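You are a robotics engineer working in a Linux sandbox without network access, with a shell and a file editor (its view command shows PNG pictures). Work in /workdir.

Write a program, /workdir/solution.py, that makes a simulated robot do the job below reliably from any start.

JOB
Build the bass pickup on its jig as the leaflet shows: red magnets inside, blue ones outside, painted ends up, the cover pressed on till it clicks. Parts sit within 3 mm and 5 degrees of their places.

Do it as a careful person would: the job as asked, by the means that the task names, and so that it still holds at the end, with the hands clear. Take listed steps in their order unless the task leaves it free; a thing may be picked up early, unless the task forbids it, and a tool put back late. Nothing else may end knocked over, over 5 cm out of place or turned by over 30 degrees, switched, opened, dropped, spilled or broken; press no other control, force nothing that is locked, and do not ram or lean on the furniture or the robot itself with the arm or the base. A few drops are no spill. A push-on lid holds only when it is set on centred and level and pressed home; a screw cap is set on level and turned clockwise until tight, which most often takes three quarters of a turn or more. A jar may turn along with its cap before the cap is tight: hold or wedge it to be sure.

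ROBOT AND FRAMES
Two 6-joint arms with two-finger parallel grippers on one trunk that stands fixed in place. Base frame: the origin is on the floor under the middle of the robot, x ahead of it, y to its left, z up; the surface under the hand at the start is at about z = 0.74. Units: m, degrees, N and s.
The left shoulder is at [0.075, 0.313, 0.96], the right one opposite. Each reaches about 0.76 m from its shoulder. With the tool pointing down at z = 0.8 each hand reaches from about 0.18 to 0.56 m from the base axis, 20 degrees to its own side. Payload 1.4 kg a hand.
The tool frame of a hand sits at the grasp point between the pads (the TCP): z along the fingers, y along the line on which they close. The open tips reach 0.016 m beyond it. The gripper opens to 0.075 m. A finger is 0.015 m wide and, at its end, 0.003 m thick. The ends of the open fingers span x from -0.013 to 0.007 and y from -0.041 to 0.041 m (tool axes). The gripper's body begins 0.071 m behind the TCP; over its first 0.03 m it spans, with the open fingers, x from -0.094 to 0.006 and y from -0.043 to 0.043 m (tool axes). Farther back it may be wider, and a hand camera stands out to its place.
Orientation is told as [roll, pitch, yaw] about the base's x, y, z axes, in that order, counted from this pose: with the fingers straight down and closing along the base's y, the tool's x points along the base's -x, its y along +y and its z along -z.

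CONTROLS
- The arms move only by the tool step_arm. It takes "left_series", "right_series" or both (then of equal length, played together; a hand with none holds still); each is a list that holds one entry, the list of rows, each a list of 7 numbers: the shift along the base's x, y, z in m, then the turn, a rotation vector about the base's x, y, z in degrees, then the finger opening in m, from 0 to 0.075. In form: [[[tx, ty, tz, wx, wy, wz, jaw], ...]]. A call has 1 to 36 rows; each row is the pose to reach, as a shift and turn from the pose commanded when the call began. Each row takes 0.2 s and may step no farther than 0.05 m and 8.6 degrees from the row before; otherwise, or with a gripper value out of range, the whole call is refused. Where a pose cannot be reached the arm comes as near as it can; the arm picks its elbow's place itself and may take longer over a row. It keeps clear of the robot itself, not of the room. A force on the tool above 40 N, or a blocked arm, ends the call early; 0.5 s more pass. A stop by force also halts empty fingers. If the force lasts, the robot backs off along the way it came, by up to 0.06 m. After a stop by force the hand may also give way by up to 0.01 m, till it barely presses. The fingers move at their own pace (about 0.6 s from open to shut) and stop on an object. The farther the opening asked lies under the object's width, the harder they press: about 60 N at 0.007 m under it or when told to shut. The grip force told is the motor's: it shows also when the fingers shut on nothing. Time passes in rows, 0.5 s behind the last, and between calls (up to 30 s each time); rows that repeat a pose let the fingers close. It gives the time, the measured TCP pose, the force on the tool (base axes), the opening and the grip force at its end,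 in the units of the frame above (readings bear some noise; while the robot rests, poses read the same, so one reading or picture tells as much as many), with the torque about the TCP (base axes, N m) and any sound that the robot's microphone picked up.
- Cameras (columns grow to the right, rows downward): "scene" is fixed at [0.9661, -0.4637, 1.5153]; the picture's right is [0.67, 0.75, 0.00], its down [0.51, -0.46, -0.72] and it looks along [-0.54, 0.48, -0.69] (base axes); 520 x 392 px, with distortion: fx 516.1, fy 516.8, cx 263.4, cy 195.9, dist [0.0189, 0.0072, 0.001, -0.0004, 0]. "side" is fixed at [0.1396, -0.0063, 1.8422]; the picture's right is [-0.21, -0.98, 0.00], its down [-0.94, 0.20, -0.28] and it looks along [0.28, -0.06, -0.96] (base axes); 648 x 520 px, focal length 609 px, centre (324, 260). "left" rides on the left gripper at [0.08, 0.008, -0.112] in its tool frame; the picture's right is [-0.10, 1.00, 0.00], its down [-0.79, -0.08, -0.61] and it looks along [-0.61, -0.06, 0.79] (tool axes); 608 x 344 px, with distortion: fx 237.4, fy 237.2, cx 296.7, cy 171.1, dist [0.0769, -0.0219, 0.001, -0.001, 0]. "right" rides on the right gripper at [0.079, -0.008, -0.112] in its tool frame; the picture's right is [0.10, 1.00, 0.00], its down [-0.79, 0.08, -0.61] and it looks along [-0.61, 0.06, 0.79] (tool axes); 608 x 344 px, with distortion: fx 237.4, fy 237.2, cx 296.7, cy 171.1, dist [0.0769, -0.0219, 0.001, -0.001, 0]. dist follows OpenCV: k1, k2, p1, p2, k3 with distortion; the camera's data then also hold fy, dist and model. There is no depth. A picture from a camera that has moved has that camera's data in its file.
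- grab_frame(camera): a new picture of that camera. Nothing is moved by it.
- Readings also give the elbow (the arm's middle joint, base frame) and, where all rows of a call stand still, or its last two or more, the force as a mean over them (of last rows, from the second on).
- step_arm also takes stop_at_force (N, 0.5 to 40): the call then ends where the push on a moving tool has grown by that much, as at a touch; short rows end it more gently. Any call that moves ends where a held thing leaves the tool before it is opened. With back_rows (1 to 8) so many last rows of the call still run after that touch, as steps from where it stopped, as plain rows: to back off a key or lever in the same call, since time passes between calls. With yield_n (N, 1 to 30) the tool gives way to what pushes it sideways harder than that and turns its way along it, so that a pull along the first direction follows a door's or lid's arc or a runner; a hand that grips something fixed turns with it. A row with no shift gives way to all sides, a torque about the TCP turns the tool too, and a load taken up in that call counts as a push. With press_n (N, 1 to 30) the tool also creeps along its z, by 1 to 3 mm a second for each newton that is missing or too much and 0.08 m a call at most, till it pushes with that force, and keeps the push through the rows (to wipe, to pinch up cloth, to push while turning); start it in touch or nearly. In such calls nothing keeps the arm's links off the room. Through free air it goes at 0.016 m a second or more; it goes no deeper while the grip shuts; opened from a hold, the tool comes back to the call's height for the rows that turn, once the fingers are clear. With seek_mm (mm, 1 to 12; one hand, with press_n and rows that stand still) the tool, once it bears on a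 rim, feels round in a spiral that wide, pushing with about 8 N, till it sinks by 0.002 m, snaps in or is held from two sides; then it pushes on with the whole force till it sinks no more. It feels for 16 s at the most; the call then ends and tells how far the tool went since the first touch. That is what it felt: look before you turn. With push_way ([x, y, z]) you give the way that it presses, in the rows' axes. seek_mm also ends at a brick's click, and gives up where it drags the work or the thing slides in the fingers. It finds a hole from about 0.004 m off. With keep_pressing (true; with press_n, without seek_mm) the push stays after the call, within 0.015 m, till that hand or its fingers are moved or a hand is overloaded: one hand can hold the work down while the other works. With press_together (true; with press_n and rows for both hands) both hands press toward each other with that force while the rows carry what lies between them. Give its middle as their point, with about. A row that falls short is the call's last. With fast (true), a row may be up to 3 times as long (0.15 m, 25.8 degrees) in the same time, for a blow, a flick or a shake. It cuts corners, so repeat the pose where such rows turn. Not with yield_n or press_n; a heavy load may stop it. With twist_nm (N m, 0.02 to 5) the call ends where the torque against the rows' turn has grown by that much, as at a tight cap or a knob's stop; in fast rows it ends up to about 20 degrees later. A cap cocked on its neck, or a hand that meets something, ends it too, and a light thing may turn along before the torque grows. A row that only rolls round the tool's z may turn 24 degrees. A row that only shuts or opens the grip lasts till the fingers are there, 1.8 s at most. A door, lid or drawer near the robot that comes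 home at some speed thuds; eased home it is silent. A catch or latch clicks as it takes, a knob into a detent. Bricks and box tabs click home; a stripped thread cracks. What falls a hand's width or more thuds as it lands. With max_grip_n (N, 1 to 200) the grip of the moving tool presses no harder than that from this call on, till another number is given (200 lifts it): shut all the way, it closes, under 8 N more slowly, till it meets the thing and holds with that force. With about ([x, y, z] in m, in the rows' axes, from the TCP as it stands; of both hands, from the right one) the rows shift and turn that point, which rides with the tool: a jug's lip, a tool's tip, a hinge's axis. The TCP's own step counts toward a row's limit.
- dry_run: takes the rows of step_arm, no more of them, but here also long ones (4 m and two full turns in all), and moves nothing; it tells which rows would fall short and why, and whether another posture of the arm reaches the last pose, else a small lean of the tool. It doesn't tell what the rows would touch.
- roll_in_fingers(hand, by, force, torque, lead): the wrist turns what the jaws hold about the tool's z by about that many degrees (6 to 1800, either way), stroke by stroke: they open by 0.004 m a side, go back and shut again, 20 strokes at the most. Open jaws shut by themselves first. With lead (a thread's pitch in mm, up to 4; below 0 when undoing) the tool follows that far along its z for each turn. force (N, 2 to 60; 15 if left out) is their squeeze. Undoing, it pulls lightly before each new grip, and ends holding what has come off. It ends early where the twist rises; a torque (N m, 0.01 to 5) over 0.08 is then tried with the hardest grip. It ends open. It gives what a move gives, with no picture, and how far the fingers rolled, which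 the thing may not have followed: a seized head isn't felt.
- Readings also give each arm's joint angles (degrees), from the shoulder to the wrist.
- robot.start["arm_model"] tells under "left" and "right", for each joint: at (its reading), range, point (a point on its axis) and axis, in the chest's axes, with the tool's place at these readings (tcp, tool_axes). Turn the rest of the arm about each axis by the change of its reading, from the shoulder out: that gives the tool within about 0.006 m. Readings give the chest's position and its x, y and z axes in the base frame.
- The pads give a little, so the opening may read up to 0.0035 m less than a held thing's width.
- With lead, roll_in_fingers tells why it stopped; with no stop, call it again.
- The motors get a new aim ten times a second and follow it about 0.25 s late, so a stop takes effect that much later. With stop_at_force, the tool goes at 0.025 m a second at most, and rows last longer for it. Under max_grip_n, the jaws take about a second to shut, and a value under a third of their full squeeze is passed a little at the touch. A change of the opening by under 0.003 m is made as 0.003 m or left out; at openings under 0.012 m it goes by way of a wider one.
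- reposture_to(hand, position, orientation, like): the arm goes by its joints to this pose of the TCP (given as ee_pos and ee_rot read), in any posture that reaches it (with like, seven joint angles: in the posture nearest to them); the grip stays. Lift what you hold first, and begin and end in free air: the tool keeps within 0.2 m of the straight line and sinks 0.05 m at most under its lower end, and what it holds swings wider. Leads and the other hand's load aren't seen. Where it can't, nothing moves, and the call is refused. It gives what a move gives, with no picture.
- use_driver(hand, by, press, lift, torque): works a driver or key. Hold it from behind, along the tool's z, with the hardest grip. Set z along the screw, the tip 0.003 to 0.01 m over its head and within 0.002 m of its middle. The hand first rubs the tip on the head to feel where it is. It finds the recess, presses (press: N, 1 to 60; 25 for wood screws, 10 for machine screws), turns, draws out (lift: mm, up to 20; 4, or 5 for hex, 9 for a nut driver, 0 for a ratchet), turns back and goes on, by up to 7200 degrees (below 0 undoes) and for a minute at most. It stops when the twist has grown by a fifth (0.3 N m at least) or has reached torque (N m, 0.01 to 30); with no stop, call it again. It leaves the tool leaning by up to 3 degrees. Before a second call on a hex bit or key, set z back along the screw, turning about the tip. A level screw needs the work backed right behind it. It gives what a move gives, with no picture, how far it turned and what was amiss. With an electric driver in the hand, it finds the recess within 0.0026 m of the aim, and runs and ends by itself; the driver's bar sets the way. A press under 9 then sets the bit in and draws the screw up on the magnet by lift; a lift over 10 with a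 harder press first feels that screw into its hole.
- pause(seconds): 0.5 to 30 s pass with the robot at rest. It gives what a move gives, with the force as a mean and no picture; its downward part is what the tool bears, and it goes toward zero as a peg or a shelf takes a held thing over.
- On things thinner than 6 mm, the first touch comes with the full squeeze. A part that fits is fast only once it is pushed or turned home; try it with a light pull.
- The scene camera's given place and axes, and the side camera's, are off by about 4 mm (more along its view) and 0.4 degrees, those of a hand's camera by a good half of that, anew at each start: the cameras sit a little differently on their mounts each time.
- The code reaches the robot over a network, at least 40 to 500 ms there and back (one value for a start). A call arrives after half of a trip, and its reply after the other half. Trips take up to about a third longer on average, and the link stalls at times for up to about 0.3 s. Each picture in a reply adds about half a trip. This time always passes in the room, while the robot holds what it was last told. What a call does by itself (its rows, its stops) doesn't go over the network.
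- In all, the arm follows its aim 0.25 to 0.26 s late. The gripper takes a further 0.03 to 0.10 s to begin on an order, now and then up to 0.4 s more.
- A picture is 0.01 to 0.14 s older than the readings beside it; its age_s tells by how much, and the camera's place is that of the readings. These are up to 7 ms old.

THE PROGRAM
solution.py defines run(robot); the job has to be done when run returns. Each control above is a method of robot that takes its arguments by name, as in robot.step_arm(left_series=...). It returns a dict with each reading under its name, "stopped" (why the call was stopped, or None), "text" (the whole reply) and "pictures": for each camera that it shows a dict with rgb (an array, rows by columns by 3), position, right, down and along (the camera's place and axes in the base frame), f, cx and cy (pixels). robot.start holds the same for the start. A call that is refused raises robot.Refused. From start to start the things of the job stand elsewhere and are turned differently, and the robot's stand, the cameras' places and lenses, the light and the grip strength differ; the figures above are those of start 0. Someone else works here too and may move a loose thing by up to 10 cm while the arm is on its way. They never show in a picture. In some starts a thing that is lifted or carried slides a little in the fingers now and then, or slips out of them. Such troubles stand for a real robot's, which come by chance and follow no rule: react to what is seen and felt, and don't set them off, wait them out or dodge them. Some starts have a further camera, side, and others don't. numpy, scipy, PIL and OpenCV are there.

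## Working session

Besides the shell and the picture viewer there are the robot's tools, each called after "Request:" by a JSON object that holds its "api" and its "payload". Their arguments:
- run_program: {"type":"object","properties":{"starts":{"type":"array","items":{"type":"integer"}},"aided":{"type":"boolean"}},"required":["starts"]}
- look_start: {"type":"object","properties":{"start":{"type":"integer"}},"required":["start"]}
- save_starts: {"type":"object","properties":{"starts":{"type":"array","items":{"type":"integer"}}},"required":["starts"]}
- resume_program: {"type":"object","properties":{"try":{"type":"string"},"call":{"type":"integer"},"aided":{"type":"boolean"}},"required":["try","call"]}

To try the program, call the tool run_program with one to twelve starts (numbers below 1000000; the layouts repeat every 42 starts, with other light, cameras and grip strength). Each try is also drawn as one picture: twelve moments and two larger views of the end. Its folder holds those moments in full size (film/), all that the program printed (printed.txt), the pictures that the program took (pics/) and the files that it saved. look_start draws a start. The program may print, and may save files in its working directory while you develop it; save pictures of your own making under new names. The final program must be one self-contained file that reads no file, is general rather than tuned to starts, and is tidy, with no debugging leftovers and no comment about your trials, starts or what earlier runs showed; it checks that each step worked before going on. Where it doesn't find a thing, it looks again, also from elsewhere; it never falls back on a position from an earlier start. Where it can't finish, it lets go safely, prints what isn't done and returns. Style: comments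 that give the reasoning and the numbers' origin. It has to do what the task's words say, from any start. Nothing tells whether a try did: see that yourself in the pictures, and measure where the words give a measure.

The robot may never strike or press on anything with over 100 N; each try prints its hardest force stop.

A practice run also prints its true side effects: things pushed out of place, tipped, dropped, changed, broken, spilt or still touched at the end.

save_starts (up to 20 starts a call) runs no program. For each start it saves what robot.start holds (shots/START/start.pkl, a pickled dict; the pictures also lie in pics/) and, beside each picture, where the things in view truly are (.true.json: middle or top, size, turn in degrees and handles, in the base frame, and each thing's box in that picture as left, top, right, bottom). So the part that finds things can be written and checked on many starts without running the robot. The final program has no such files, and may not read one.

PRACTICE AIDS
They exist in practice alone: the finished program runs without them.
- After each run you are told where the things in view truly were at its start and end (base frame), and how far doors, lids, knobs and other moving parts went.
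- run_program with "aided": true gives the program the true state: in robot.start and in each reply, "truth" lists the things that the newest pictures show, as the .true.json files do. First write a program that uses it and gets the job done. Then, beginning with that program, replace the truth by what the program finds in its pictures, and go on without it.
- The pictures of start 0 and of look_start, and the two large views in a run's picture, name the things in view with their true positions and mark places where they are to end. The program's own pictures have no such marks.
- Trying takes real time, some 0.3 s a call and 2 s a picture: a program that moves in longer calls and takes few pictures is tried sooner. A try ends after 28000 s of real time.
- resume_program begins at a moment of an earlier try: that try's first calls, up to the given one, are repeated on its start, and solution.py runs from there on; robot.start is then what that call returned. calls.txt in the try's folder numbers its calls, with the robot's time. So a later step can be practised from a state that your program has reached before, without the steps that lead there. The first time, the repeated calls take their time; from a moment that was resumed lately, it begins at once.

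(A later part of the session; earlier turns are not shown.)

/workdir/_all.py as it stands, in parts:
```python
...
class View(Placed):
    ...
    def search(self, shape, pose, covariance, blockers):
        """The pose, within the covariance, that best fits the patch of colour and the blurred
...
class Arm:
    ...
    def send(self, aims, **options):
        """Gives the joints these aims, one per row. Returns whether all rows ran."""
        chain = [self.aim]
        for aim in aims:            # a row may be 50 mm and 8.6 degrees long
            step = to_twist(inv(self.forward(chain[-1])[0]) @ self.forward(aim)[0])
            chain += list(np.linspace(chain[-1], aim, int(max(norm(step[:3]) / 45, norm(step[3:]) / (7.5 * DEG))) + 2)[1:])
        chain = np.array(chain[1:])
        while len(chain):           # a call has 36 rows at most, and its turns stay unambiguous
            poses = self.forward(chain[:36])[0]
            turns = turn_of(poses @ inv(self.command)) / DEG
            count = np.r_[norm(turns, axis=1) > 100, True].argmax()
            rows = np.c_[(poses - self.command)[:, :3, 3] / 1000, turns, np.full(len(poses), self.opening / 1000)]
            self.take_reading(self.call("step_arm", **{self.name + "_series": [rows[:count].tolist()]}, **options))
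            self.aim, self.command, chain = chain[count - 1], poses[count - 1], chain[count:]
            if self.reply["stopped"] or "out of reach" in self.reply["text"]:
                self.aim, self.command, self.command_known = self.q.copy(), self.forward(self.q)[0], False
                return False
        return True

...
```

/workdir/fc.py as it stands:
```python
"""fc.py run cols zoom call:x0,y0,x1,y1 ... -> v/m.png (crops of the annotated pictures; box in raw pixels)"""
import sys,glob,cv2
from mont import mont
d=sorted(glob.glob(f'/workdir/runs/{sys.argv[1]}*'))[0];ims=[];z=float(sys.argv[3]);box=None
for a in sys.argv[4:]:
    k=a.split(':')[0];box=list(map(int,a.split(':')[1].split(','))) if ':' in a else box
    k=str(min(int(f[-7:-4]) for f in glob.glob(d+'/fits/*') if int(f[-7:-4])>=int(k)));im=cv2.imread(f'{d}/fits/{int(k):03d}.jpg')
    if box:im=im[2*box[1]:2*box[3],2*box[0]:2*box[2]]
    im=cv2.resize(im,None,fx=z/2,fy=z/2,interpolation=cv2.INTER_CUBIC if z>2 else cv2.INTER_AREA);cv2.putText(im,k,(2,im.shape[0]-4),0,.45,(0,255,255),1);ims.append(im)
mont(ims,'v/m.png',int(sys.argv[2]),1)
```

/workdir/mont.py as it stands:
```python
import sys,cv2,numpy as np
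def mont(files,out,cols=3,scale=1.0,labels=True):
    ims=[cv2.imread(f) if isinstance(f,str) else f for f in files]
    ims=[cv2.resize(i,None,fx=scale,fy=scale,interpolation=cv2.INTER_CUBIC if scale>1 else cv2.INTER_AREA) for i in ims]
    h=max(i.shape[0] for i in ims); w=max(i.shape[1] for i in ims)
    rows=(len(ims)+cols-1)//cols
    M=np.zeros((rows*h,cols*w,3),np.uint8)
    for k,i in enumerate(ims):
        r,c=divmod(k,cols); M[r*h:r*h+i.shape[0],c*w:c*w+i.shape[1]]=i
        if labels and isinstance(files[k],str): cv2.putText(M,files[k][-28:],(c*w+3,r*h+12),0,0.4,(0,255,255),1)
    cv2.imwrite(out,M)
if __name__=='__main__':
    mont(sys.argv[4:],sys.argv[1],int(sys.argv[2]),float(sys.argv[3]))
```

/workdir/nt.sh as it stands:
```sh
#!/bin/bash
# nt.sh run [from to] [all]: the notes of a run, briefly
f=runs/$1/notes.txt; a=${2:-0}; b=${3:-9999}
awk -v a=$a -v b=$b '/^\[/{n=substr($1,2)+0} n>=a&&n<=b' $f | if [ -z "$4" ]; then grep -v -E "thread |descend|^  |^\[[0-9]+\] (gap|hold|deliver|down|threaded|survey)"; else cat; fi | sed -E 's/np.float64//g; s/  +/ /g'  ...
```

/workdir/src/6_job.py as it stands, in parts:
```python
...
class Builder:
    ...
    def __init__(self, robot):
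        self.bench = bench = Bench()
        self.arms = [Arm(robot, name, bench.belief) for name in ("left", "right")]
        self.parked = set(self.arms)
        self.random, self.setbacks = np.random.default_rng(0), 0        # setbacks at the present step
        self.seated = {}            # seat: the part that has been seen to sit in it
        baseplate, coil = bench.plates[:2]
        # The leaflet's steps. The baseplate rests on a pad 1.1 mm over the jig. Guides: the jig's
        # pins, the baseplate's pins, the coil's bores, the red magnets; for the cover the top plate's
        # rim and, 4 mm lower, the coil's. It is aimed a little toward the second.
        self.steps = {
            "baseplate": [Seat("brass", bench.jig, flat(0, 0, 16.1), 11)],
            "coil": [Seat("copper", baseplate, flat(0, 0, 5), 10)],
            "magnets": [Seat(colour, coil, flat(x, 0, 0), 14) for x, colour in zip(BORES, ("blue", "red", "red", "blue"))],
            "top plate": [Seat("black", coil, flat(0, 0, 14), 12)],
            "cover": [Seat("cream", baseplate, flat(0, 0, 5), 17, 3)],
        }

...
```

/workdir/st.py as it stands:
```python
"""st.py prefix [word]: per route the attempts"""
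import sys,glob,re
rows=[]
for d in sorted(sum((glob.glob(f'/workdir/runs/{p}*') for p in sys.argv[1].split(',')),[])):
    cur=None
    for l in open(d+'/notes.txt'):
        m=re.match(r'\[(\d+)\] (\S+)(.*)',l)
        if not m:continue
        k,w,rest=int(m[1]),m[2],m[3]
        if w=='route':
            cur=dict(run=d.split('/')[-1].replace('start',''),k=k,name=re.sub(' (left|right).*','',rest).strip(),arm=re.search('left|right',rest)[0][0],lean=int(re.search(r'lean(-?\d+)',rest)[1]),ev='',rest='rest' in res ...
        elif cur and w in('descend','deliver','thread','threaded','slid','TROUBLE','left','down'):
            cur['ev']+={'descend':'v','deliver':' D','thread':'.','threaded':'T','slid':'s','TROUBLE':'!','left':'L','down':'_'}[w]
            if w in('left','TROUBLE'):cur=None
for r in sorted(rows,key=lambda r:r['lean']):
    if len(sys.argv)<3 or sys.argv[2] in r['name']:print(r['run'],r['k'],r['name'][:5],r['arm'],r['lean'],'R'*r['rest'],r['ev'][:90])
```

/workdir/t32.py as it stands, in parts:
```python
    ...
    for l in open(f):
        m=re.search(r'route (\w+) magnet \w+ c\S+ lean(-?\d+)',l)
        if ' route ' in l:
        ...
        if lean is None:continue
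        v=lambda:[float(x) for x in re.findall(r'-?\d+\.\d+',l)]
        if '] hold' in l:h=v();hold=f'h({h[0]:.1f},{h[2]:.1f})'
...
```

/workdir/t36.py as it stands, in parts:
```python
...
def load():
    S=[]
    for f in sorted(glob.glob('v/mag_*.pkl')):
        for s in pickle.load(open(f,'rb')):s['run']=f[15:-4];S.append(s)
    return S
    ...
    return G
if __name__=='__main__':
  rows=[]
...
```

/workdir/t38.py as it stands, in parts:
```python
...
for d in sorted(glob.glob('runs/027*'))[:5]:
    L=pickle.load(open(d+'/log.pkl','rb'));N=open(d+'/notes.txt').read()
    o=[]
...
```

```bash
cd /workdir && cp -r src src_032; cat > th.sh <<'E'
#!/bin/bash
# th.sh run word : last measure of each threading attempt
awk -v w="$2" '/ route /{f=index($0,w)>0} f' runs/$1/notes.txt | awk '/ route /{print "\n" $0} /deliver/{s=$1; n=0} /thread /{p2=p1;p1=last;last=$0;n++} /threaded|missed/{print "\n" s, n, last, $2} / down /{print $3,$4}' | sed -E 's/ +/ /g; s/\[[0-9]+\] thread //; s/\] \[ ?-?0.00 .*\]/]/' | tr '\n' '~' | sed 's/~~/\n/g; s/~/ | /g'; echo
E
chmod +x th.sh; for r in 032_start35 032_start39 032_start65 032_start33 032_start30; do echo == $r; ./th.sh $r cover; done; python3 st.py 032 cover
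```

```text
== 032_start35
 | [336] route cover right c2.5 lean-28 x-10 z13.5 yaw99
[350] 7 [-0.79 2.23 -3.49 1.19 0.49 -0.09] missed
[367] 7 [ 0.17 -0.23 -0.05 0.69 0.32 -0.30] missed
[384] 7 [ 1.10 0.41 0.29 0.49 0.37 -0.10] missed
[401] 5 [ 0.17 0.53 0.31 0.42 0.38 -0.29] missed
[414] 7 [ 1.14 1.02 -1.69 1.14 -1.87 -0.19] missed
[431] 5 [-0.42 2.17 -2.52 0.65 -0.92 -0.14] missed
[444] 6 [-0.48 0.01 0.27 0.25 0.36 -0.29] missed | [347.96 -0.57
[484] route cover right c3.2 lean-4 x-10 z10.5 yaw-0
[495] 9 [ 0.82 -0.77 0.85 -0.44 -0.19 -0.05] missed
[516] 4 [ -1.68 1.60 -14.48 0.59 0.60 -0.09] threaded
[531] route cover right c3.8 lean-16 x-10 z16.1 yaw91
[540] 9 [ 0.01 -1.02 0.39 0.04 0.20 -0.17] missed
[561] 5 [-0.28 1.70 -3.59 0.78 0.39 0.02] missed
[574] 9 [-0.36 0.27 0.02 0.34 0.17 -0.22] missed
[595] 4 [ -1.01 1.57 -11.74 1.29 0.17 -0.00] threaded | 0.39 1.97 | 
== 032_start39
 | [214] route cover left c3.3 lean-32 x-10 z14.0 yaw-1
[223] 7 [-1.71 -1.51 -3.74 -0.55 0.11 0.03] missed
[240] 5 [-1.05 -1.19 -7.29 -1.38 -4.16 0.25] missed
[253] 8 [ 0.57 0.26 1.02 -0.24 0.08 0.20] missed
[272] 7 [ 0.85 -0.48 0.62 -0.97 0.10 0.16] missed
[289] 8 [-1.32 -2.67 -4.22 -1.10 0.22 0.00] missed
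[308] 8 [ 1.08 0.72 0.83 -0.39 0.14 0.16] missed
[327] 8 [ 1.23 -0.24 0.48 -1.25 0.12 0.30] missed | [368.36 1.17
[371] route cover right c2.4 lean-12 x-2 z15.6 yaw0
[380] 10 [-0.06 -0.64 0.96 0.47 -0.18 -0.18] missed
[403] 5 [ 0.66 1.78 -9.68 0.26 -8.66 -0.16] missed
[416] 6 [ -0.99 2.12 -11.11 0.88 -0.21 -0.09] threaded | 0.65 4.31 | 
== 032_start65
 | [291] route cover left c0.7 lean4 x-10 z10.5 yaw-10
[300] 6 [-0.16 -1.08 -3.84 -0.72 -0.55 0.12] missed
[315] 7 [-0.01 -0.88 -3.90 -0.64 -0.33 0.10] missed
[332] 5 [-0.48 -1.08 -3.80 -0.72 -0.52 0.16] missed
[345] 7 [ 1.10 0.38 -0.59 -0.56 -0.68 0.15] missed
[362] 7 [-0.82 -1.34 -3.92 -0.63 -0.64 0.15] missed
[379] 5 [ 0.34 0.67 0.02 -0.48 -0.62 0.17] missed
[392] 7 [-0.08 -0.67 -3.80 -0.21 -0.40 0.43] missed | [330.04 21.22
[434] route cover left c2.6 lean-4 x-10 z10.5 yaw-0
[445] 9 [-0.19 -0.64 -3.67 -0.90 -0.46 0.12] missed
[466] 7 [ 0.44 -0.67 -3.60 -0.76 -0.35 0.24] missed
[483] 7 [-0.78 -0.92 -3.80 -0.32 -0.60 -0.05] missed
[500] 8 [ 0.63 0.18 -0.01 0.06 -0.55 -0.08] missed
[519] 6 [ -0.60 -2.02 -10.28 -0.99 0.29 -0.12] threaded | 0.49 1.83 | 
== 032_start33
 | [368] route cover right c0.9 lean-12 x-10 z11.6 yaw23
[379] 9 [-1.61 2.59 -2.70 0.35 0.02 -0.06] missed
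[400] 7 [-1.58 2.16 -2.78 0.12 0.16 0.02] missed
[417] 12 [-0.30 0.27 1.47 0.14 -0.15 -0.10] missed
[444] 13 [ 0.58 -0.47 1.37 -0.15 -0.02 -0.19] missed
[473] 4 [-2.22 1.26 -8.53 0.77 0.99 0.14] threaded | 0.57 1.90 | 
== 032_start30
 | [213] route cover left c1.6 lean-20 x-10 z12.6 yaw-37
[222] 9 [ 0.79 0.84 0.82 0.47 -0.07 0.22] missed
[243] 9 [ 0.71 0.95 0.64 -0.13 0.00 0.13] missed
[264] 7 [ 0.25 0.08 1.02 -0.08 0.08 0.12] missed
[281] 7 [-0.97 -2.21 -3.06 -0.79 -0.08 0.05] missed
[298] 8 [ 0.25 0.04 0.88 -0.06 0.11 0.17] missed
[317] 10 [ -1.99 -0.91 -15.37 -0.44 0.65 -0.06] threaded | 
032_37 221 cover l -32  v D......TL
032_39 214 cover l -32  v D....... D....s. D........ D....... D........ D........ D........!
032_34 276 cover r -28  v D.....T_L
032_35 336 cover r -28  vvs D....... D....... D....... D..... D....... D..... D......!
032_30 213 cover l -20  v D......... D......... D....... D....... D........ D..........TL
032_32 538 cover l -16  v D.......TL
032_35 531 cover r -16  v D......... D..... D......... D....T_L
032_40 601 cover l -16  v D.......TL
032_33 368 cover r -12  v D......... D....... D............ D............. D....T_L
032_39 371 cover r -12  v D.......... D...s.. D......T_L
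032_28 275 cover l -4  v D....... D....... D...........T_L
032_35 484 cover r -4  v D......... D....TL
032_41 262 cover l -4  v D......T_L
032_65 434 cover l -4  v D......... D....... D....... D........ D......T_L
032_90 212 cover r -4  v D....TL
032_65 291 cover l 4  v D...... D....... D..... D....... D....... D..... D.......!
```

```bash
cd /workdir && ./nt.sh 032_start30 205 345 a | cut -c1-110; 
```

```text
[206] thread [-0.73 -0.75 -2.66 0.20 -0.30 0.03] [ 0.00 0.02 0.00 -0.24 -0.04 -0.02]
[208] thread [-1.84 -1.15 -7.68 -0.10 1.32 -0.08] [ 0.00 0.05 0.00 -0.50 -0.22 0.12]
[208] threaded
[213] left top plate 1.37 0.24 1.21
[213] route cover left c1.6 lean-20 x-10 z12.6 yaw-37
[219] descend cover [1.55 0.04 0.02] 0.97
[220] gap 36.50
[222] hold [ 0.71 -0.19 -0.34 -0.00 -0.14 -0.47]
[222] deliver 0.58 3 0.00
[226] thread [-1.42 -2.60 1.32 -0.42 0.16 -0.04] [ 0.00 0.25 0.00 -0.78 0.14 0.02]
[228] thread [-0.01 -0.93 1.51 0.02 -0.07 -0.07] [ 0.00 0.24 0.00 -0.31 0.16 0.04]
[230] thread [-0.35 -0.72 1.38 0.16 0.06 -0.08] [ 0.00 0.23 0.00 -0.32 0.06 0.07]
[232] thread [ 1.24 1.00 1.17 0.56 -0.26 -0.11] [0.00 0.17 0.00 0.21 0.12 0.09]
[234] thread [ 0.54 1.12 1.13 0.67 -0.06 -0.04] [ 0.00 0.18 0.00 0.13 -0.07 0.06]
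[236] thread [ 0.74 1.10 0.79 0.62 -0.09 -0.07] [ 0.00 0.13 0.00 0.18 -0.02 0.08]
[238] thread [ 0.78 0.96 0.77 0.57 -0.16 0.13] [ 0.00 0.13 0.00 0.19 -0.01 -0.14]
[240] thread [0.12 0.91 0.75 0.57 0.00 0.18] [ 0.00 0.14 0.00 0.08 -0.15 -0.16]
[242] thread [ 0.79 0.84 0.82 0.47 -0.07 0.22] [ 0.00 0.14 0.00 0.18 0.00 -0.23]
[242] missed
[243] deliver 0.36 3 0.00
[247] thread [-0.46 0.18 7.51 0.10 0.08 -0.20] [ 0.00 0.94 0.00 -0.66 -0.11 0.24]
[249] thread [ 0.41 1.88 7.73 0.38 -0.06 -0.05] [ 0.00 0.94 0.00 -0.26 -0.22 0.11]
[251] thread [ 1.43 2.83 7.40 0.64 -0.36 -0.14] [ 0.00 0.88 0.00 0.05 -0.15 0.19]
[253] thread [ 2.26 3.31 8.71 0.78 -0.50 -0.19] [ 0.00 1.02 0.00 0.14 -0.04 0.21]
[255] thread [ 2.10 3.20 8.73 0.76 -0.47 -0.18] [ 0.00 1.02 0.00 0.10 -0.06 0.20]
[257] thread [ 0.72 0.98 0.56 0.05 -0.14 -0.17] [0.00 0.11 0.00 0.17 0.01 0.18]
[259] thread [ 0.68 1.01 0.67 0.05 -0.16 0.02] [ 0.00 0.12 0.00 0.18 -0.03 -0.02]
[261] thread [ 0.68 0.92 0.59 -0.00 -0.05 0.08] [ 0.00 0.11 0.00 0.18 -0.02 -0.08]
[263] thread [ 0.71 0.95 0.64 -0.13 0.00 0.13] [ 0.00 0.12 0.00 0.19 -0.02 -0.14]
[263] missed
[264] deliver 0.42 3 0.00
[268] thread [-0.12 1.26 7.67 0.28 -0.19 0.21] [ 0.00 0.95 0.00 -0.41 -0.27 -0.16]
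[270] thread [ 0.48 1.01 5.83 0.16 -0.37 0.19] [ 0.00 0.73 0.00 -0.23 -0.10 -0.18]
[272] thread [ 1.13 1.35 6.01 0.20 -0.50 0.19] [ 0.00 0.73 0.00 -0.09 -0.02 -0.20]
[274] thread [ 0.37 0.11 0.92 -0.14 -0.16 0.18] [ 0.00 0.16 0.00 -0.02 0.04 -0.20]
[276] thread [ 0.27 0.07 0.99 -0.05 -0.01 0.03] [ 0.00 0.17 0.00 -0.06 0.04 -0.04]
[278] thread [ 0.27 0.03 0.91 -0.04 0.09 0.10] [ 0.00 0.16 0.00 -0.05 0.04 -0.11]
[280] thread [ 0.25 0.08 1.02 -0.08 0.08 0.12] [ 0.00 0.17 0.00 -0.05 0.03 -0.14]
[280] missed
[281] deliver 0.58 3 0.00
[285] thread [ 1.36 2.59 10.02 0.45 -0.29 0.08] [ 0.00 1.19 0.00 -0.16 -0.16 -0.05]
[287] thread [ 2.54 3.94 10.72 0.77 -0.70 -0.05] [ 0.00 1.24 0.00 0.15 -0.11 0.07]
[289] thread [ 2.21 2.67 10.77 0.39 -0.51 -0.01] [ 0.00 1.26 0.00 -0.08 0.02 -0.00]
[291] thread [ 0.43 -0.09 0.55 -0.43 0.04 -0.07] [ 0.00 0.11 0.00 -0.04 0.12 0.05]
[293] thread [-1.05 -2.42 -2.91 -0.92 -0.06 0.06] [ 0.00 0.03 0.00 -0.54 0.18 -0.10]
[295] thread [-0.97 -2.28 -3.15 -0.84 -0.05 0.03] [ 0.00 0.03 0.00 -0.51 0.17 -0.07]
[297] thread [-0.97 -2.21 -3.06 -0.79 -0.08 0.05] [ 0.00 0.03 0.00 -0.50 0.16 -0.09]
[297] missed
[298] deliver 0.45 3 0.00
[302] thread [ 2.22 0.95 9.42 0.21 -0.59 -0.07] [ 0.00 1.11 0.00 -0.27 0.32 -0.01]
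[304] thread [ 2.51 1.82 9.67 0.35 -0.52 0.05] [ 0.00 1.13 0.00 -0.09 0.22 -0.11]
[306] thread [ 2.78 1.91 7.51 0.52 -0.65 -0.08] [0.00 0.87 0.00 0.10 0.29 0.01]
[308] thread [ 1.38 1.67 7.11 0.54 -0.25 -0.00] [ 0.00 0.85 0.00 -0.10 0.02 -0.00]
[310] thread [ 0.36 0.08 0.76 0.05 -0.09 -0.02] [ 0.00 0.14 0.00 -0.03 0.07 0.01]
[312] thread [ 0.24 0.04 0.84 0.03 -0.00 0.05] [ 0.00 0.15 0.00 -0.05 0.04 -0.06]
[314] thread [0.36 0.02 0.60 0.04 0.02 0.10] [ 0.00 0.12 0.00 -0.02 0.06 -0.12]
[316] thread [ 0.25 0.04 0.88 -0.06 0.11 0.17] [ 0.00 0.15 0.00 -0.04 0.03 -0.19]
[316] missed
[317] deliver 0.53 3 0.00
[321] thread [ 0.15 1.80 7.89 0.25 -0.12 0.03] [ 0.00 0.97 0.00 -0.31 -0.28 0.03]
[323] thread [-0.24 1.68 7.15 0.20 -0.15 0.04] [ 0.00 0.89 0.00 -0.34 -0.35 0.03]
[325] thread [-0.60 -0.18 4.13 -0.16 -0.09 -0.03] [ 0.00 0.55 0.00 -0.47 -0.11 0.05]
[327] thread [ 0.07 -0.22 3.82 -0.17 -0.19 -0.07] [ 0.00 0.50 0.00 -0.36 0.05 0.06]
[329] thread [ 0.27 -0.29 2.71 -0.07 -0.23 -0.07] [ 0.00 0.37 0.00 -0.26 0.11 0.05]
[331] thread [ 0.81 0.75 2.53 0.16 -0.30 -0.03] [0.00 0.34 0.00 0.01 0.05 0.02]
[333] thread [ 0.81 0.28 0.72 0.04 -0.22 -0.10] [0.00 0.13 0.00 0.06 0.14 0.08]
[335] thread [ 0.57 0.40 0.85 0.09 -0.02 0.05] [ 0.00 0.14 0.00 0.05 0.05 -0.06]
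[337] thread [0.45 0.29 0.63 0.06 0.14 0.15] [ 0.00 0.12 0.00 0.04 0.03 -0.17]
[339] thread [ -1.99 -0.91 -15.37 -0.44 0.65 -0.06] [ 0.00 0.04 0.00 -0.46 -0.28 0.13]
[339] threaded
[344] left cover 0.57 1.11 1.32
[344] press right 24.10 -4.00 0.07
```

```bash
cd /workdir && python3 fc.py 032_start30 3 2.2 213:190,40,410,300 224 234 240 281 294
```

```text
(no output)
```

View /workdir/v/m.png

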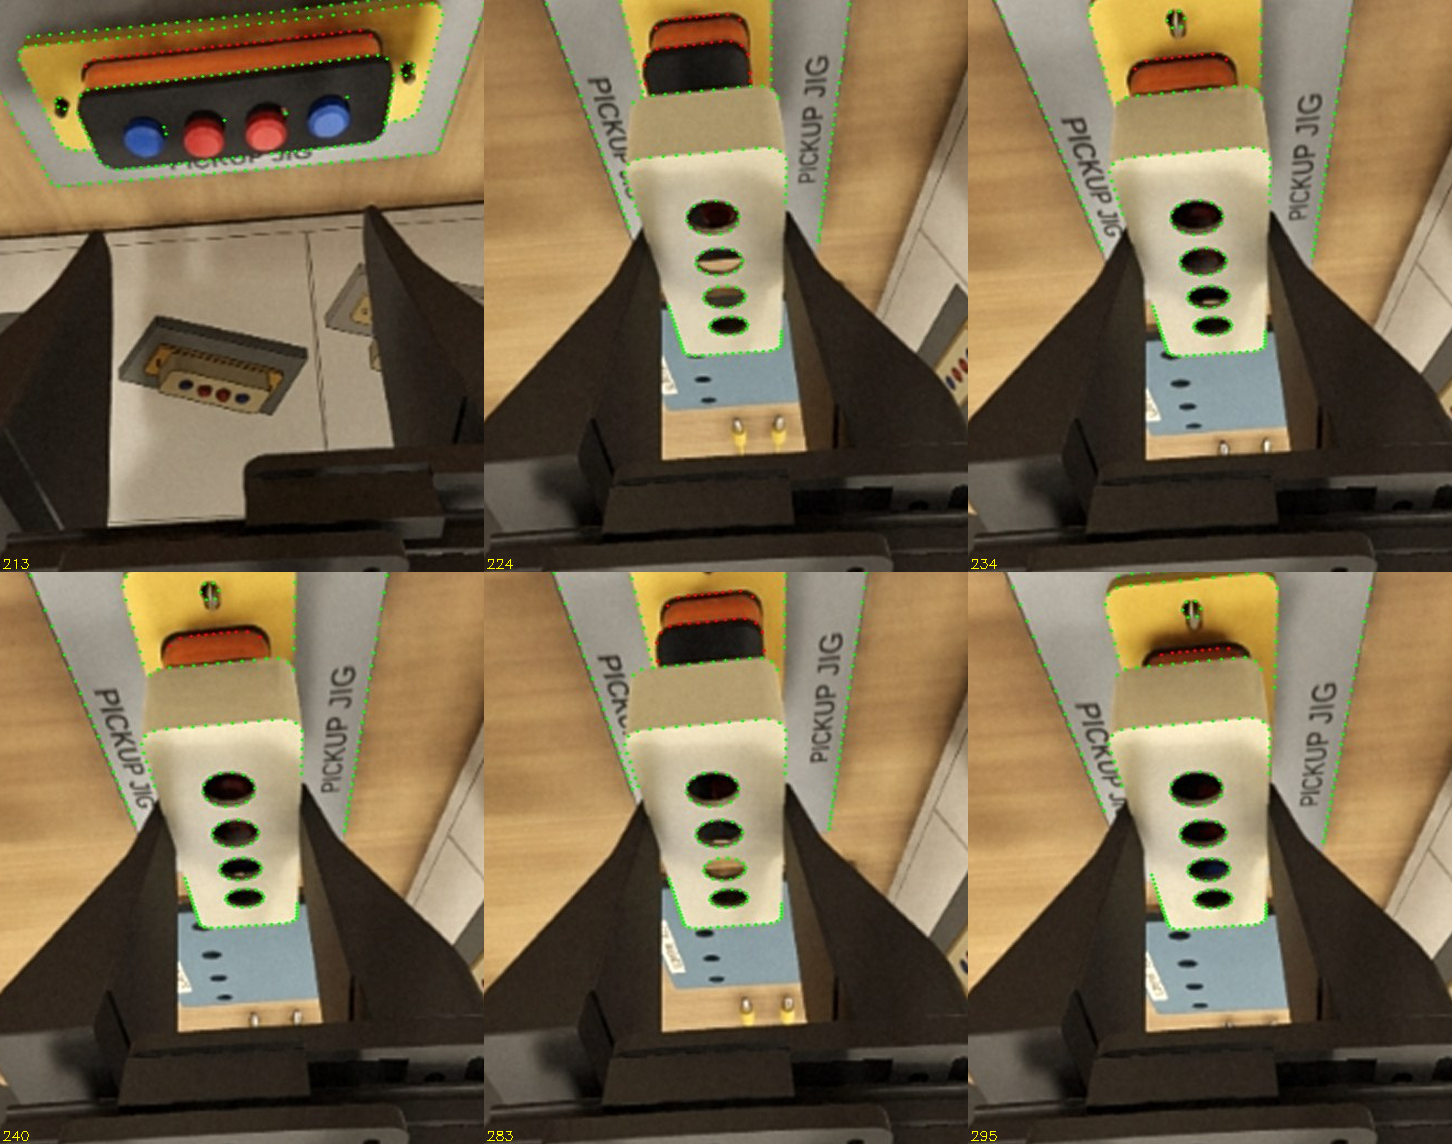

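```bash
cd /workdir && cat > t47.py <<'E'
"""t47.py runs [word]: threading attempts from notes + log: which move ended them"""
import sys,glob,re,pickle,numpy as np,collections
def attempts(prefixes):
    out=[]
    for d in sorted(sum((glob.glob(f'/workdir/runs/{p}*') for p in prefixes.split(',')),[])):
        L=pickle.load(open(d+'/log.pkl','rb'));name=None;cur=None
        rows=lambda k:len([v for a,v in L[k][1].items() if a.endswith('series')][0][0]) if L[k][0]=='step_arm' else -1
        for l in open(d+'/notes.txt'):
            m=re.match(r'\[(\d+)\] (\S+)(.*)',l)
            if not m:continue
            k,w,rest=int(m[1]),m[2],m[3]
            if w=='route':name=re.sub(' (left|right).*','',rest).strip().split()[-1];lean=int(re.search(r'lean(-?\d+)',rest)[1]);n=0
            if w=='deliver':cur=dict(run=d.split('/')[-1].replace('start',''),k=k,name=name,lean=lean,seq=[],n=n,end='tilt');n+=1
            if w=='thread':
                if not cur['seq']:out.append(cur)
                off=np.array(re.findall(r'-?\d+\.\d+',rest)[:6],float);r=rows(k-1)
                cur['seq'].append(('s' if not cur['seq'] else 't' if r==14 else 'd' if r in(4,5) else 'p',off))
            if w in('threaded','missed'):cur['end']=w
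    return out
if __name__=='__main__':
    A=attempts(sys.argv[1]);np.set_printoptions(precision=1,suppress=True,floatmode='fixed')
    for name in ('baseplate','coil','magnet','plate','cover'):
        c=collections.Counter((''.join(s for s,_ in a['seq']).lstrip('s').lstrip('t'),a['end']) for a in A if a['name']==name)
        print(name,sorted(c.items(),key=lambda x:-x[1]))
    if len(sys.argv)>2:
        for a in A:
            if a['name']==sys.argv[2] and a['end']!='threaded':print(a['run'],a['k'],a['lean'],a['n'],a['end'],*[f"{s}{o[[0,1,2]]}" for s,o in a['seq'][-4:]],a['seq'][-1][1][3:])
E
python3 t47.py 030,031,032 magnet | sed -E 's/ +/ /g; s/\[ /[/g'
```

```text
baseplate [(('dp', 'threaded'), 26), (('d', 'threaded'), 7), (('dpp', 'missed'), 3), (('', 'missed'), 3), (('', 'threaded'), 1), (('', 'tilt'), 1)]
coil [(('d', 'threaded'), 18), (('dp', 'threaded'), 15), (('dpp', 'missed'), 13)]
magnet [(('d', 'threaded'), 104), (('dp', 'threaded'), 46), (('dpp', 'missed'), 21), (('dpp', 'threaded'), 2)]
plate [(('dp', 'threaded'), 20), (('d', 'threaded'), 13), (('dpp', 'missed'), 3), (('', 'missed'), 1)]
cover [(('dppp', 'missed'), 42), (('d', 'threaded'), 30), (('dp', 'threaded'), 19), (('dpp', 'threaded'), 8), (('dpp', 'missed'), 7), (('dppp', 'threaded'), 2)]
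030_104 107 -24 0 missed t[1.4 0.1 5.5] d[-0.8 -0.1 -1.2] p[-0.7 -0.2 -1.2] p[-0.7 -0.3 -1.1] [-0.4 -0.4 0.5]
030_104 124 -24 1 missed t[3.7 0.3 13.4] d[-0.7 -0.1 -1.1] p[-0.6 -0.1 -1.1] p[-0.6 -0.1 -1.0] [0.2 0.6 0.5]
030_104 177 -32 0 missed s[1.8 0.3 4.3] d[0.8 0.3 1.0] p[0.9 0.2 1.0] p[1.2 0.3 1.0] [-0.1 0.2 -0.1]
030_104 214 -32 0 missed t[1.1 0.9 4.2] d[-0.2 -0.1 -0.9] p[-0.1 -0.1 -0.8] p[0.1 -0.0 -0.8] [-0.5 0.2 0.1]
030_18 152 8 0 missed t[0.6 2.0 -0.6] d[0.8 2.7 -1.1] p[0.6 2.7 -1.1] p[0.6 2.7 -1.3] [0.2 -0.5 -0.5]
030_18 234 20 0 missed t[0.0 1.8 0.3] d[0.1 3.5 -1.3] p[-0.1 3.5 -1.4] p[-0.2 3.5 -1.3] [0.2 1.1 -0.6]
030_45 102 32 0 missed t[0.2 -2.1 0.3] d[-0.7 -2.0 0.2] p[-0.8 -2.0 0.2] p[-0.8 -1.9 0.1] [0.0 0.6 -0.3]
030_45 119 32 1 missed t[0.9 -2.1 0.1] d[0.3 -2.1 -0.1] p[0.2 -2.0 -0.1] p[-0.2 -1.9 0.0] [-0.5 1.3 -0.2]
030_45 134 32 2 missed t[0.2 -2.6 -0.1] d[-0.5 -2.6 -0.3] p[-0.6 -2.5 -0.2] p[-0.9 -2.4 -0.3] [-0.4 0.7 -0.2]
030_45 219 36 0 missed s[2.3 1.5 0.1] d[2.2 2.0 -1.7] p[1.1 1.5 -1.7] p[0.8 1.5 -1.7] [0.6 -0.1 0.1]
031_23 133 28 0 missed t[0.2 -1.9 3.1] d[0.2 0.2 -1.4] p[0.1 0.2 -1.3] p[-0.1 0.2 -1.4] [0.1 0.4 -0.1]
031_48 116 4 0 missed t[0.8 -1.7 4.3] d[-0.5 0.5 -1.8] p[-0.6 0.4 -1.8] p[-0.7 0.4 -1.9] [-0.1 0.3 -0.0]
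031_49 214 20 0 missed t[-0.1 0.4 2.2] d[0.4 -1.7 -0.8] p[0.2 -1.7 -0.8] p[-0.0 -1.7 -0.9] [-0.1 -1.2 0.0]
032_33 117 4 0 missed t[0.2 -0.9 3.5] d[-0.5 2.9 -1.6] p[-0.5 2.8 -1.8] p[-0.5 2.8 -2.0] [1.5 -0.8 -0.1]
032_33 194 4 0 missed t[0.6 2.6 0.1] d[0.7 2.6 -0.3] p[0.5 2.6 -0.2] p[0.3 2.6 -0.3] [-0.1 -0.2 -0.6]
032_33 234 8 0 missed s[-0.6 2.6 5.8] d[-0.7 1.9 4.1] p[-0.9 2.0 4.1] p[-0.9 1.9 4.0] [0.1 0.1 -0.0]
032_33 247 8 1 missed t[-0.1 1.6 5.1] d[-0.2 1.5 3.7] p[-0.3 1.5 3.9] p[-0.5 1.5 3.9] [0.3 0.3 -0.1]
032_33 266 8 2 missed t[-0.6 1.3 4.3] d[-0.6 1.3 4.0] p[-1.1 1.4 3.9] p[-1.2 1.4 3.9] [0.3 0.2 0.0]
032_33 281 8 3 missed t[-1.2 2.7 7.1] d[-1.3 1.5 3.7] p[-1.4 1.5 3.7] p[-1.6 1.5 3.7] [-0.2 0.7 -0.1]
032_33 296 8 4 missed t[-0.6 2.5 6.2] d[-0.6 1.6 3.7] p[-0.7 1.6 3.9] p[-0.9 1.6 3.8] [0.1 0.1 -0.1]
032_40 210 8 0 missed t[1.2 2.2 -0.5] d[1.3 2.8 -2.5] p[1.2 2.7 -2.5] p[1.0 2.6 -2.5] [0.2 0.1 0.2]
```

```bash
cd /workdir && ./nt.sh 032_start33 220 335 a | cut -c1-62 | paste - - | head -40; python3 fc.py 032_start33 6 3 231:260,90,340,190 238 240 262 311 325
```

```text
[224] left blue magnet 0.22 -0.59 0.88	[224] route red magnet right c0.0 lean8 x-1 z15.5 yaw134
[231] descend red magnet [ 0.21 -0.68 -0.65] 0.32	[232] gap 10.50
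[234] hold [-0.68 0.10 -0.11 -0.01 -0.45 -0.00]	[234] deliver 0.00 5.50 0.00
[238] slid [-3.23 -0.10 -0.89 0.04 0.53 -0.00]	[240] thread [-0.61 2.59 5.78 0.39 0.11 -0.10] [ 0.00 0.75 0.0
[242] thread [-0.71 1.92 4.06 0.15 0.17 -0.10] [0.00 0.54 0.00	[244] thread [-0.86 1.96 4.08 0.13 0.14 -0.04] [0.00 0.53 0.00
[246] thread [-0.93 1.95 4.01 0.10 0.09 -0.01] [0.00 0.52 0.00	[246] missed
[247] deliver 0.00 5.50 0.00	[251] thread [ 1.41 1.26 7.00 0.30 -0.17 0.04] [ 0.00 0.98 0.0
[253] thread [0.17 2.78 7.21 0.64 0.14 0.07] [ 0.00 0.96 0.00 	[255] thread [0.03 2.10 5.57 0.54 0.26 0.07] [ 0.00 0.75 0.00 
[257] thread [-0.12 1.42 5.04 0.43 0.36 0.06] [ 0.00 0.68 0.00	[259] thread [-0.13 1.59 5.08 0.46 0.31 0.07] [ 0.00 0.69 0.00
[261] thread [-0.17 1.46 3.74 0.38 0.34 0.07] [ 0.00 0.52 0.00	[263] thread [-0.34 1.46 3.90 0.35 0.34 0.04] [ 0.00 0.53 0.00
[265] thread [-0.50 1.50 3.88 0.32 0.31 -0.09] [ 0.00 0.52 0.0	[265] missed
[266] deliver 0.00 5.50 0.00	[270] thread [-0.50 0.45 4.33 0.24 0.13 0.01] [ 0.00 0.58 0.00
[272] thread [-0.74 1.25 4.36 0.39 0.12 0.05] [ 0.00 0.57 0.00	[274] thread [-0.59 1.27 4.32 0.40 0.11 0.03] [ 0.00 0.57 0.00
[276] thread [-0.63 1.32 3.96 0.37 0.20 0.02] [ 0.00 0.53 0.00	[278] thread [-1.07 1.38 3.92 0.34 0.27 0.00] [ 0.00 0.50 0.00
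[280] thread [-1.23 1.37 3.93 0.28 0.25 0.04] [ 0.00 0.50 0.00	[280] missed
[281] deliver 0.00 5.50 0.00	[285] thread [ 1.02 2.71 6.50 0.39 0.18 -0.11] [ 0.00 0.91 0.0
[287] thread [-0.23 2.79 6.91 0.42 0.52 -0.08] [ 0.00 0.91 0.0	[289] thread [-1.17 2.69 7.12 0.40 0.69 -0.08] [ 0.00 0.90 0.0
[291] thread [-1.28 1.54 3.69 -0.13 0.75 -0.09] [0.00 0.47 0.0	[293] thread [-1.41 1.54 3.74 -0.12 0.72 -0.01] [0.00 0.47 0.0
[295] thread [-1.60 1.54 3.71 -0.19 0.72 -0.09] [0.00 0.45 0.0	[295] missed
[296] deliver 0.00 5.50 0.00	[300] thread [-0.62 1.59 6.57 0.23 0.15 0.05] [ 0.00 0.85 0.00
[302] thread [-0.77 1.78 6.46 0.35 0.12 0.10] [ 0.00 0.83 0.00	[304] thread [-0.61 2.45 6.15 0.51 0.01 0.08] [ 0.00 0.80 0.00
[306] thread [-0.57 1.62 3.72 0.21 0.04 0.06] [0.00 0.50 0.00 	[308] thread [-0.74 1.62 3.90 0.17 0.06 -0.02] [0.00 0.51 0.00
[310] thread [-0.92 1.62 3.76 0.13 0.07 -0.05] [0.00 0.49 0.00	[310] missed
[311] deliver 0.00 5.50 0.00	[315] thread [ 0.60 1.50 7.05 0.29 -0.01 0.03] [ 0.00 0.96 0.0
[317] thread [0.50 1.05 4.93 0.33 0.16 0.04] [ 0.00 0.70 0.00 	[319] thread [-0.30 0.98 4.26 0.35 0.38 0.03] [ 0.00 0.58 0.00
[321] thread [-0.39 1.26 4.31 0.41 0.34 0.05] [ 0.00 0.58 0.00	[323] thread [-0.36 1.19 3.83 0.35 0.41 0.05] [ 0.00 0.52 0.00
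[325] thread [-1.72 -0.13 -4.83 -0.15 0.44 0.05] [ 0.00 -0.08 	[325] threaded
[327] down 1.90 4.18 0.01	[332] left red magnet 0.37 -0.15 0.74
[332] route top plate left c0.3 lean-8 x-10 z-1.0 yaw-1	
```

View /workdir/v/m.png

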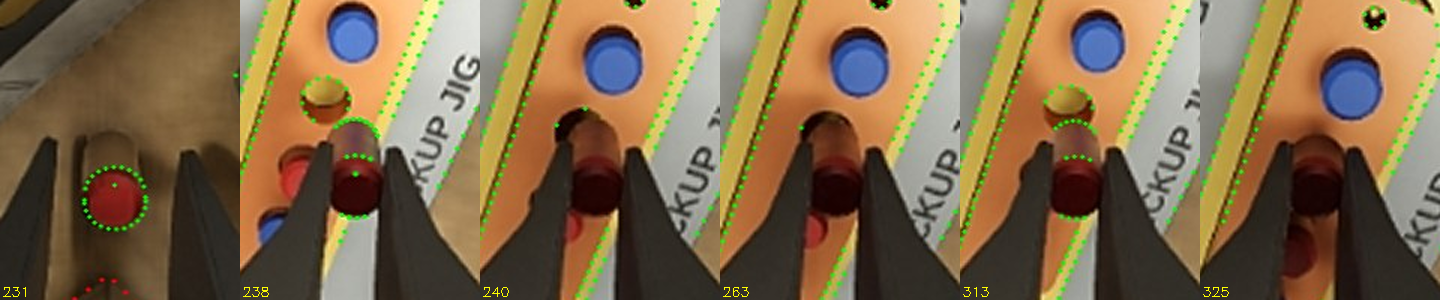

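```bash
cd /workdir && for d in runs/02[78]* runs/03*; do awk -v d=${d#runs/} '/ route /{r=$3" "$4; l=$0; sub(/.*lean/,"",l); sub(/ .*/,"",l)} / slid /{print d,r,"lean",l,$0}' $d/notes.txt; done | sed -E 's/ +/ /g; s/start//; s/ (left|right)//' | awk '{k=$1 $2; if(++n[k]<=2)print}' | cut -c1-100
```

```text
027_20 red magnet lean -28 [131] slid [ 1.35 -0.02 2.13 -0.00 0.25 -0.00]
027_20 blue magnet lean -32 [194] slid [ 0.77 0.11 1.60 0.09 0.05 -0.00]
027_20 blue magnet lean -28 [292] slid [ 0.97 -0.01 1.53 0.01 0.15 -0.00]
027_20 red magnet lean -32 [365] slid [ 0.84 -0.13 1.49 0.05 0.29 0.00]
027_22 blue magnet lean -36 [526] slid [ 0.58 -0.35 1.79 0.04 0.16 0.00]
030_104 red magnet lean -24 [107] slid [ 1.94 -0.15 0.94 -0.01 -0.64 0.00]
030_104 red magnet lean -32 [214] slid [ 2.58 -0.01 1.58 -0.10 -0.68 0.00]
030_18 baseplate lean -28 [33] slid [ 0.23 0.07 -4.00 -0.11 3.92 -0.14]
030_64 red magnet lean 20 [198] slid [-2.40 0.24 -0.43 0.12 0.22 -0.00]
030_64 blue magnet lean -36 [276] slid [ 1.43 -0.30 1.47 -0.06 -0.71 0.00]
030_73 coil lean -44 [83] slid [-0.74 -0.17 -3.44 0.06 4.69 0.32]
031_24 baseplate lean -20 [31] slid [ 0.92 0.08 -3.17 0.01 5.44 -0.12]
032_33 red magnet lean 8 [238] slid [-3.23 -0.10 -0.89 0.04 0.53 -0.00]
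032_35 cover lean -28 [350] slid [ 0.55 -0.51 0.80 -2.15 -1.61 -0.62]
032_39 cover lean -32 [252] slid [ 2.47 0.01 2.38 0.17 -5.43 0.06]
032_39 cover lean -12 [413] slid [ 3.22 -0.14 -1.99 -0.22 -7.61 -0.11]
```

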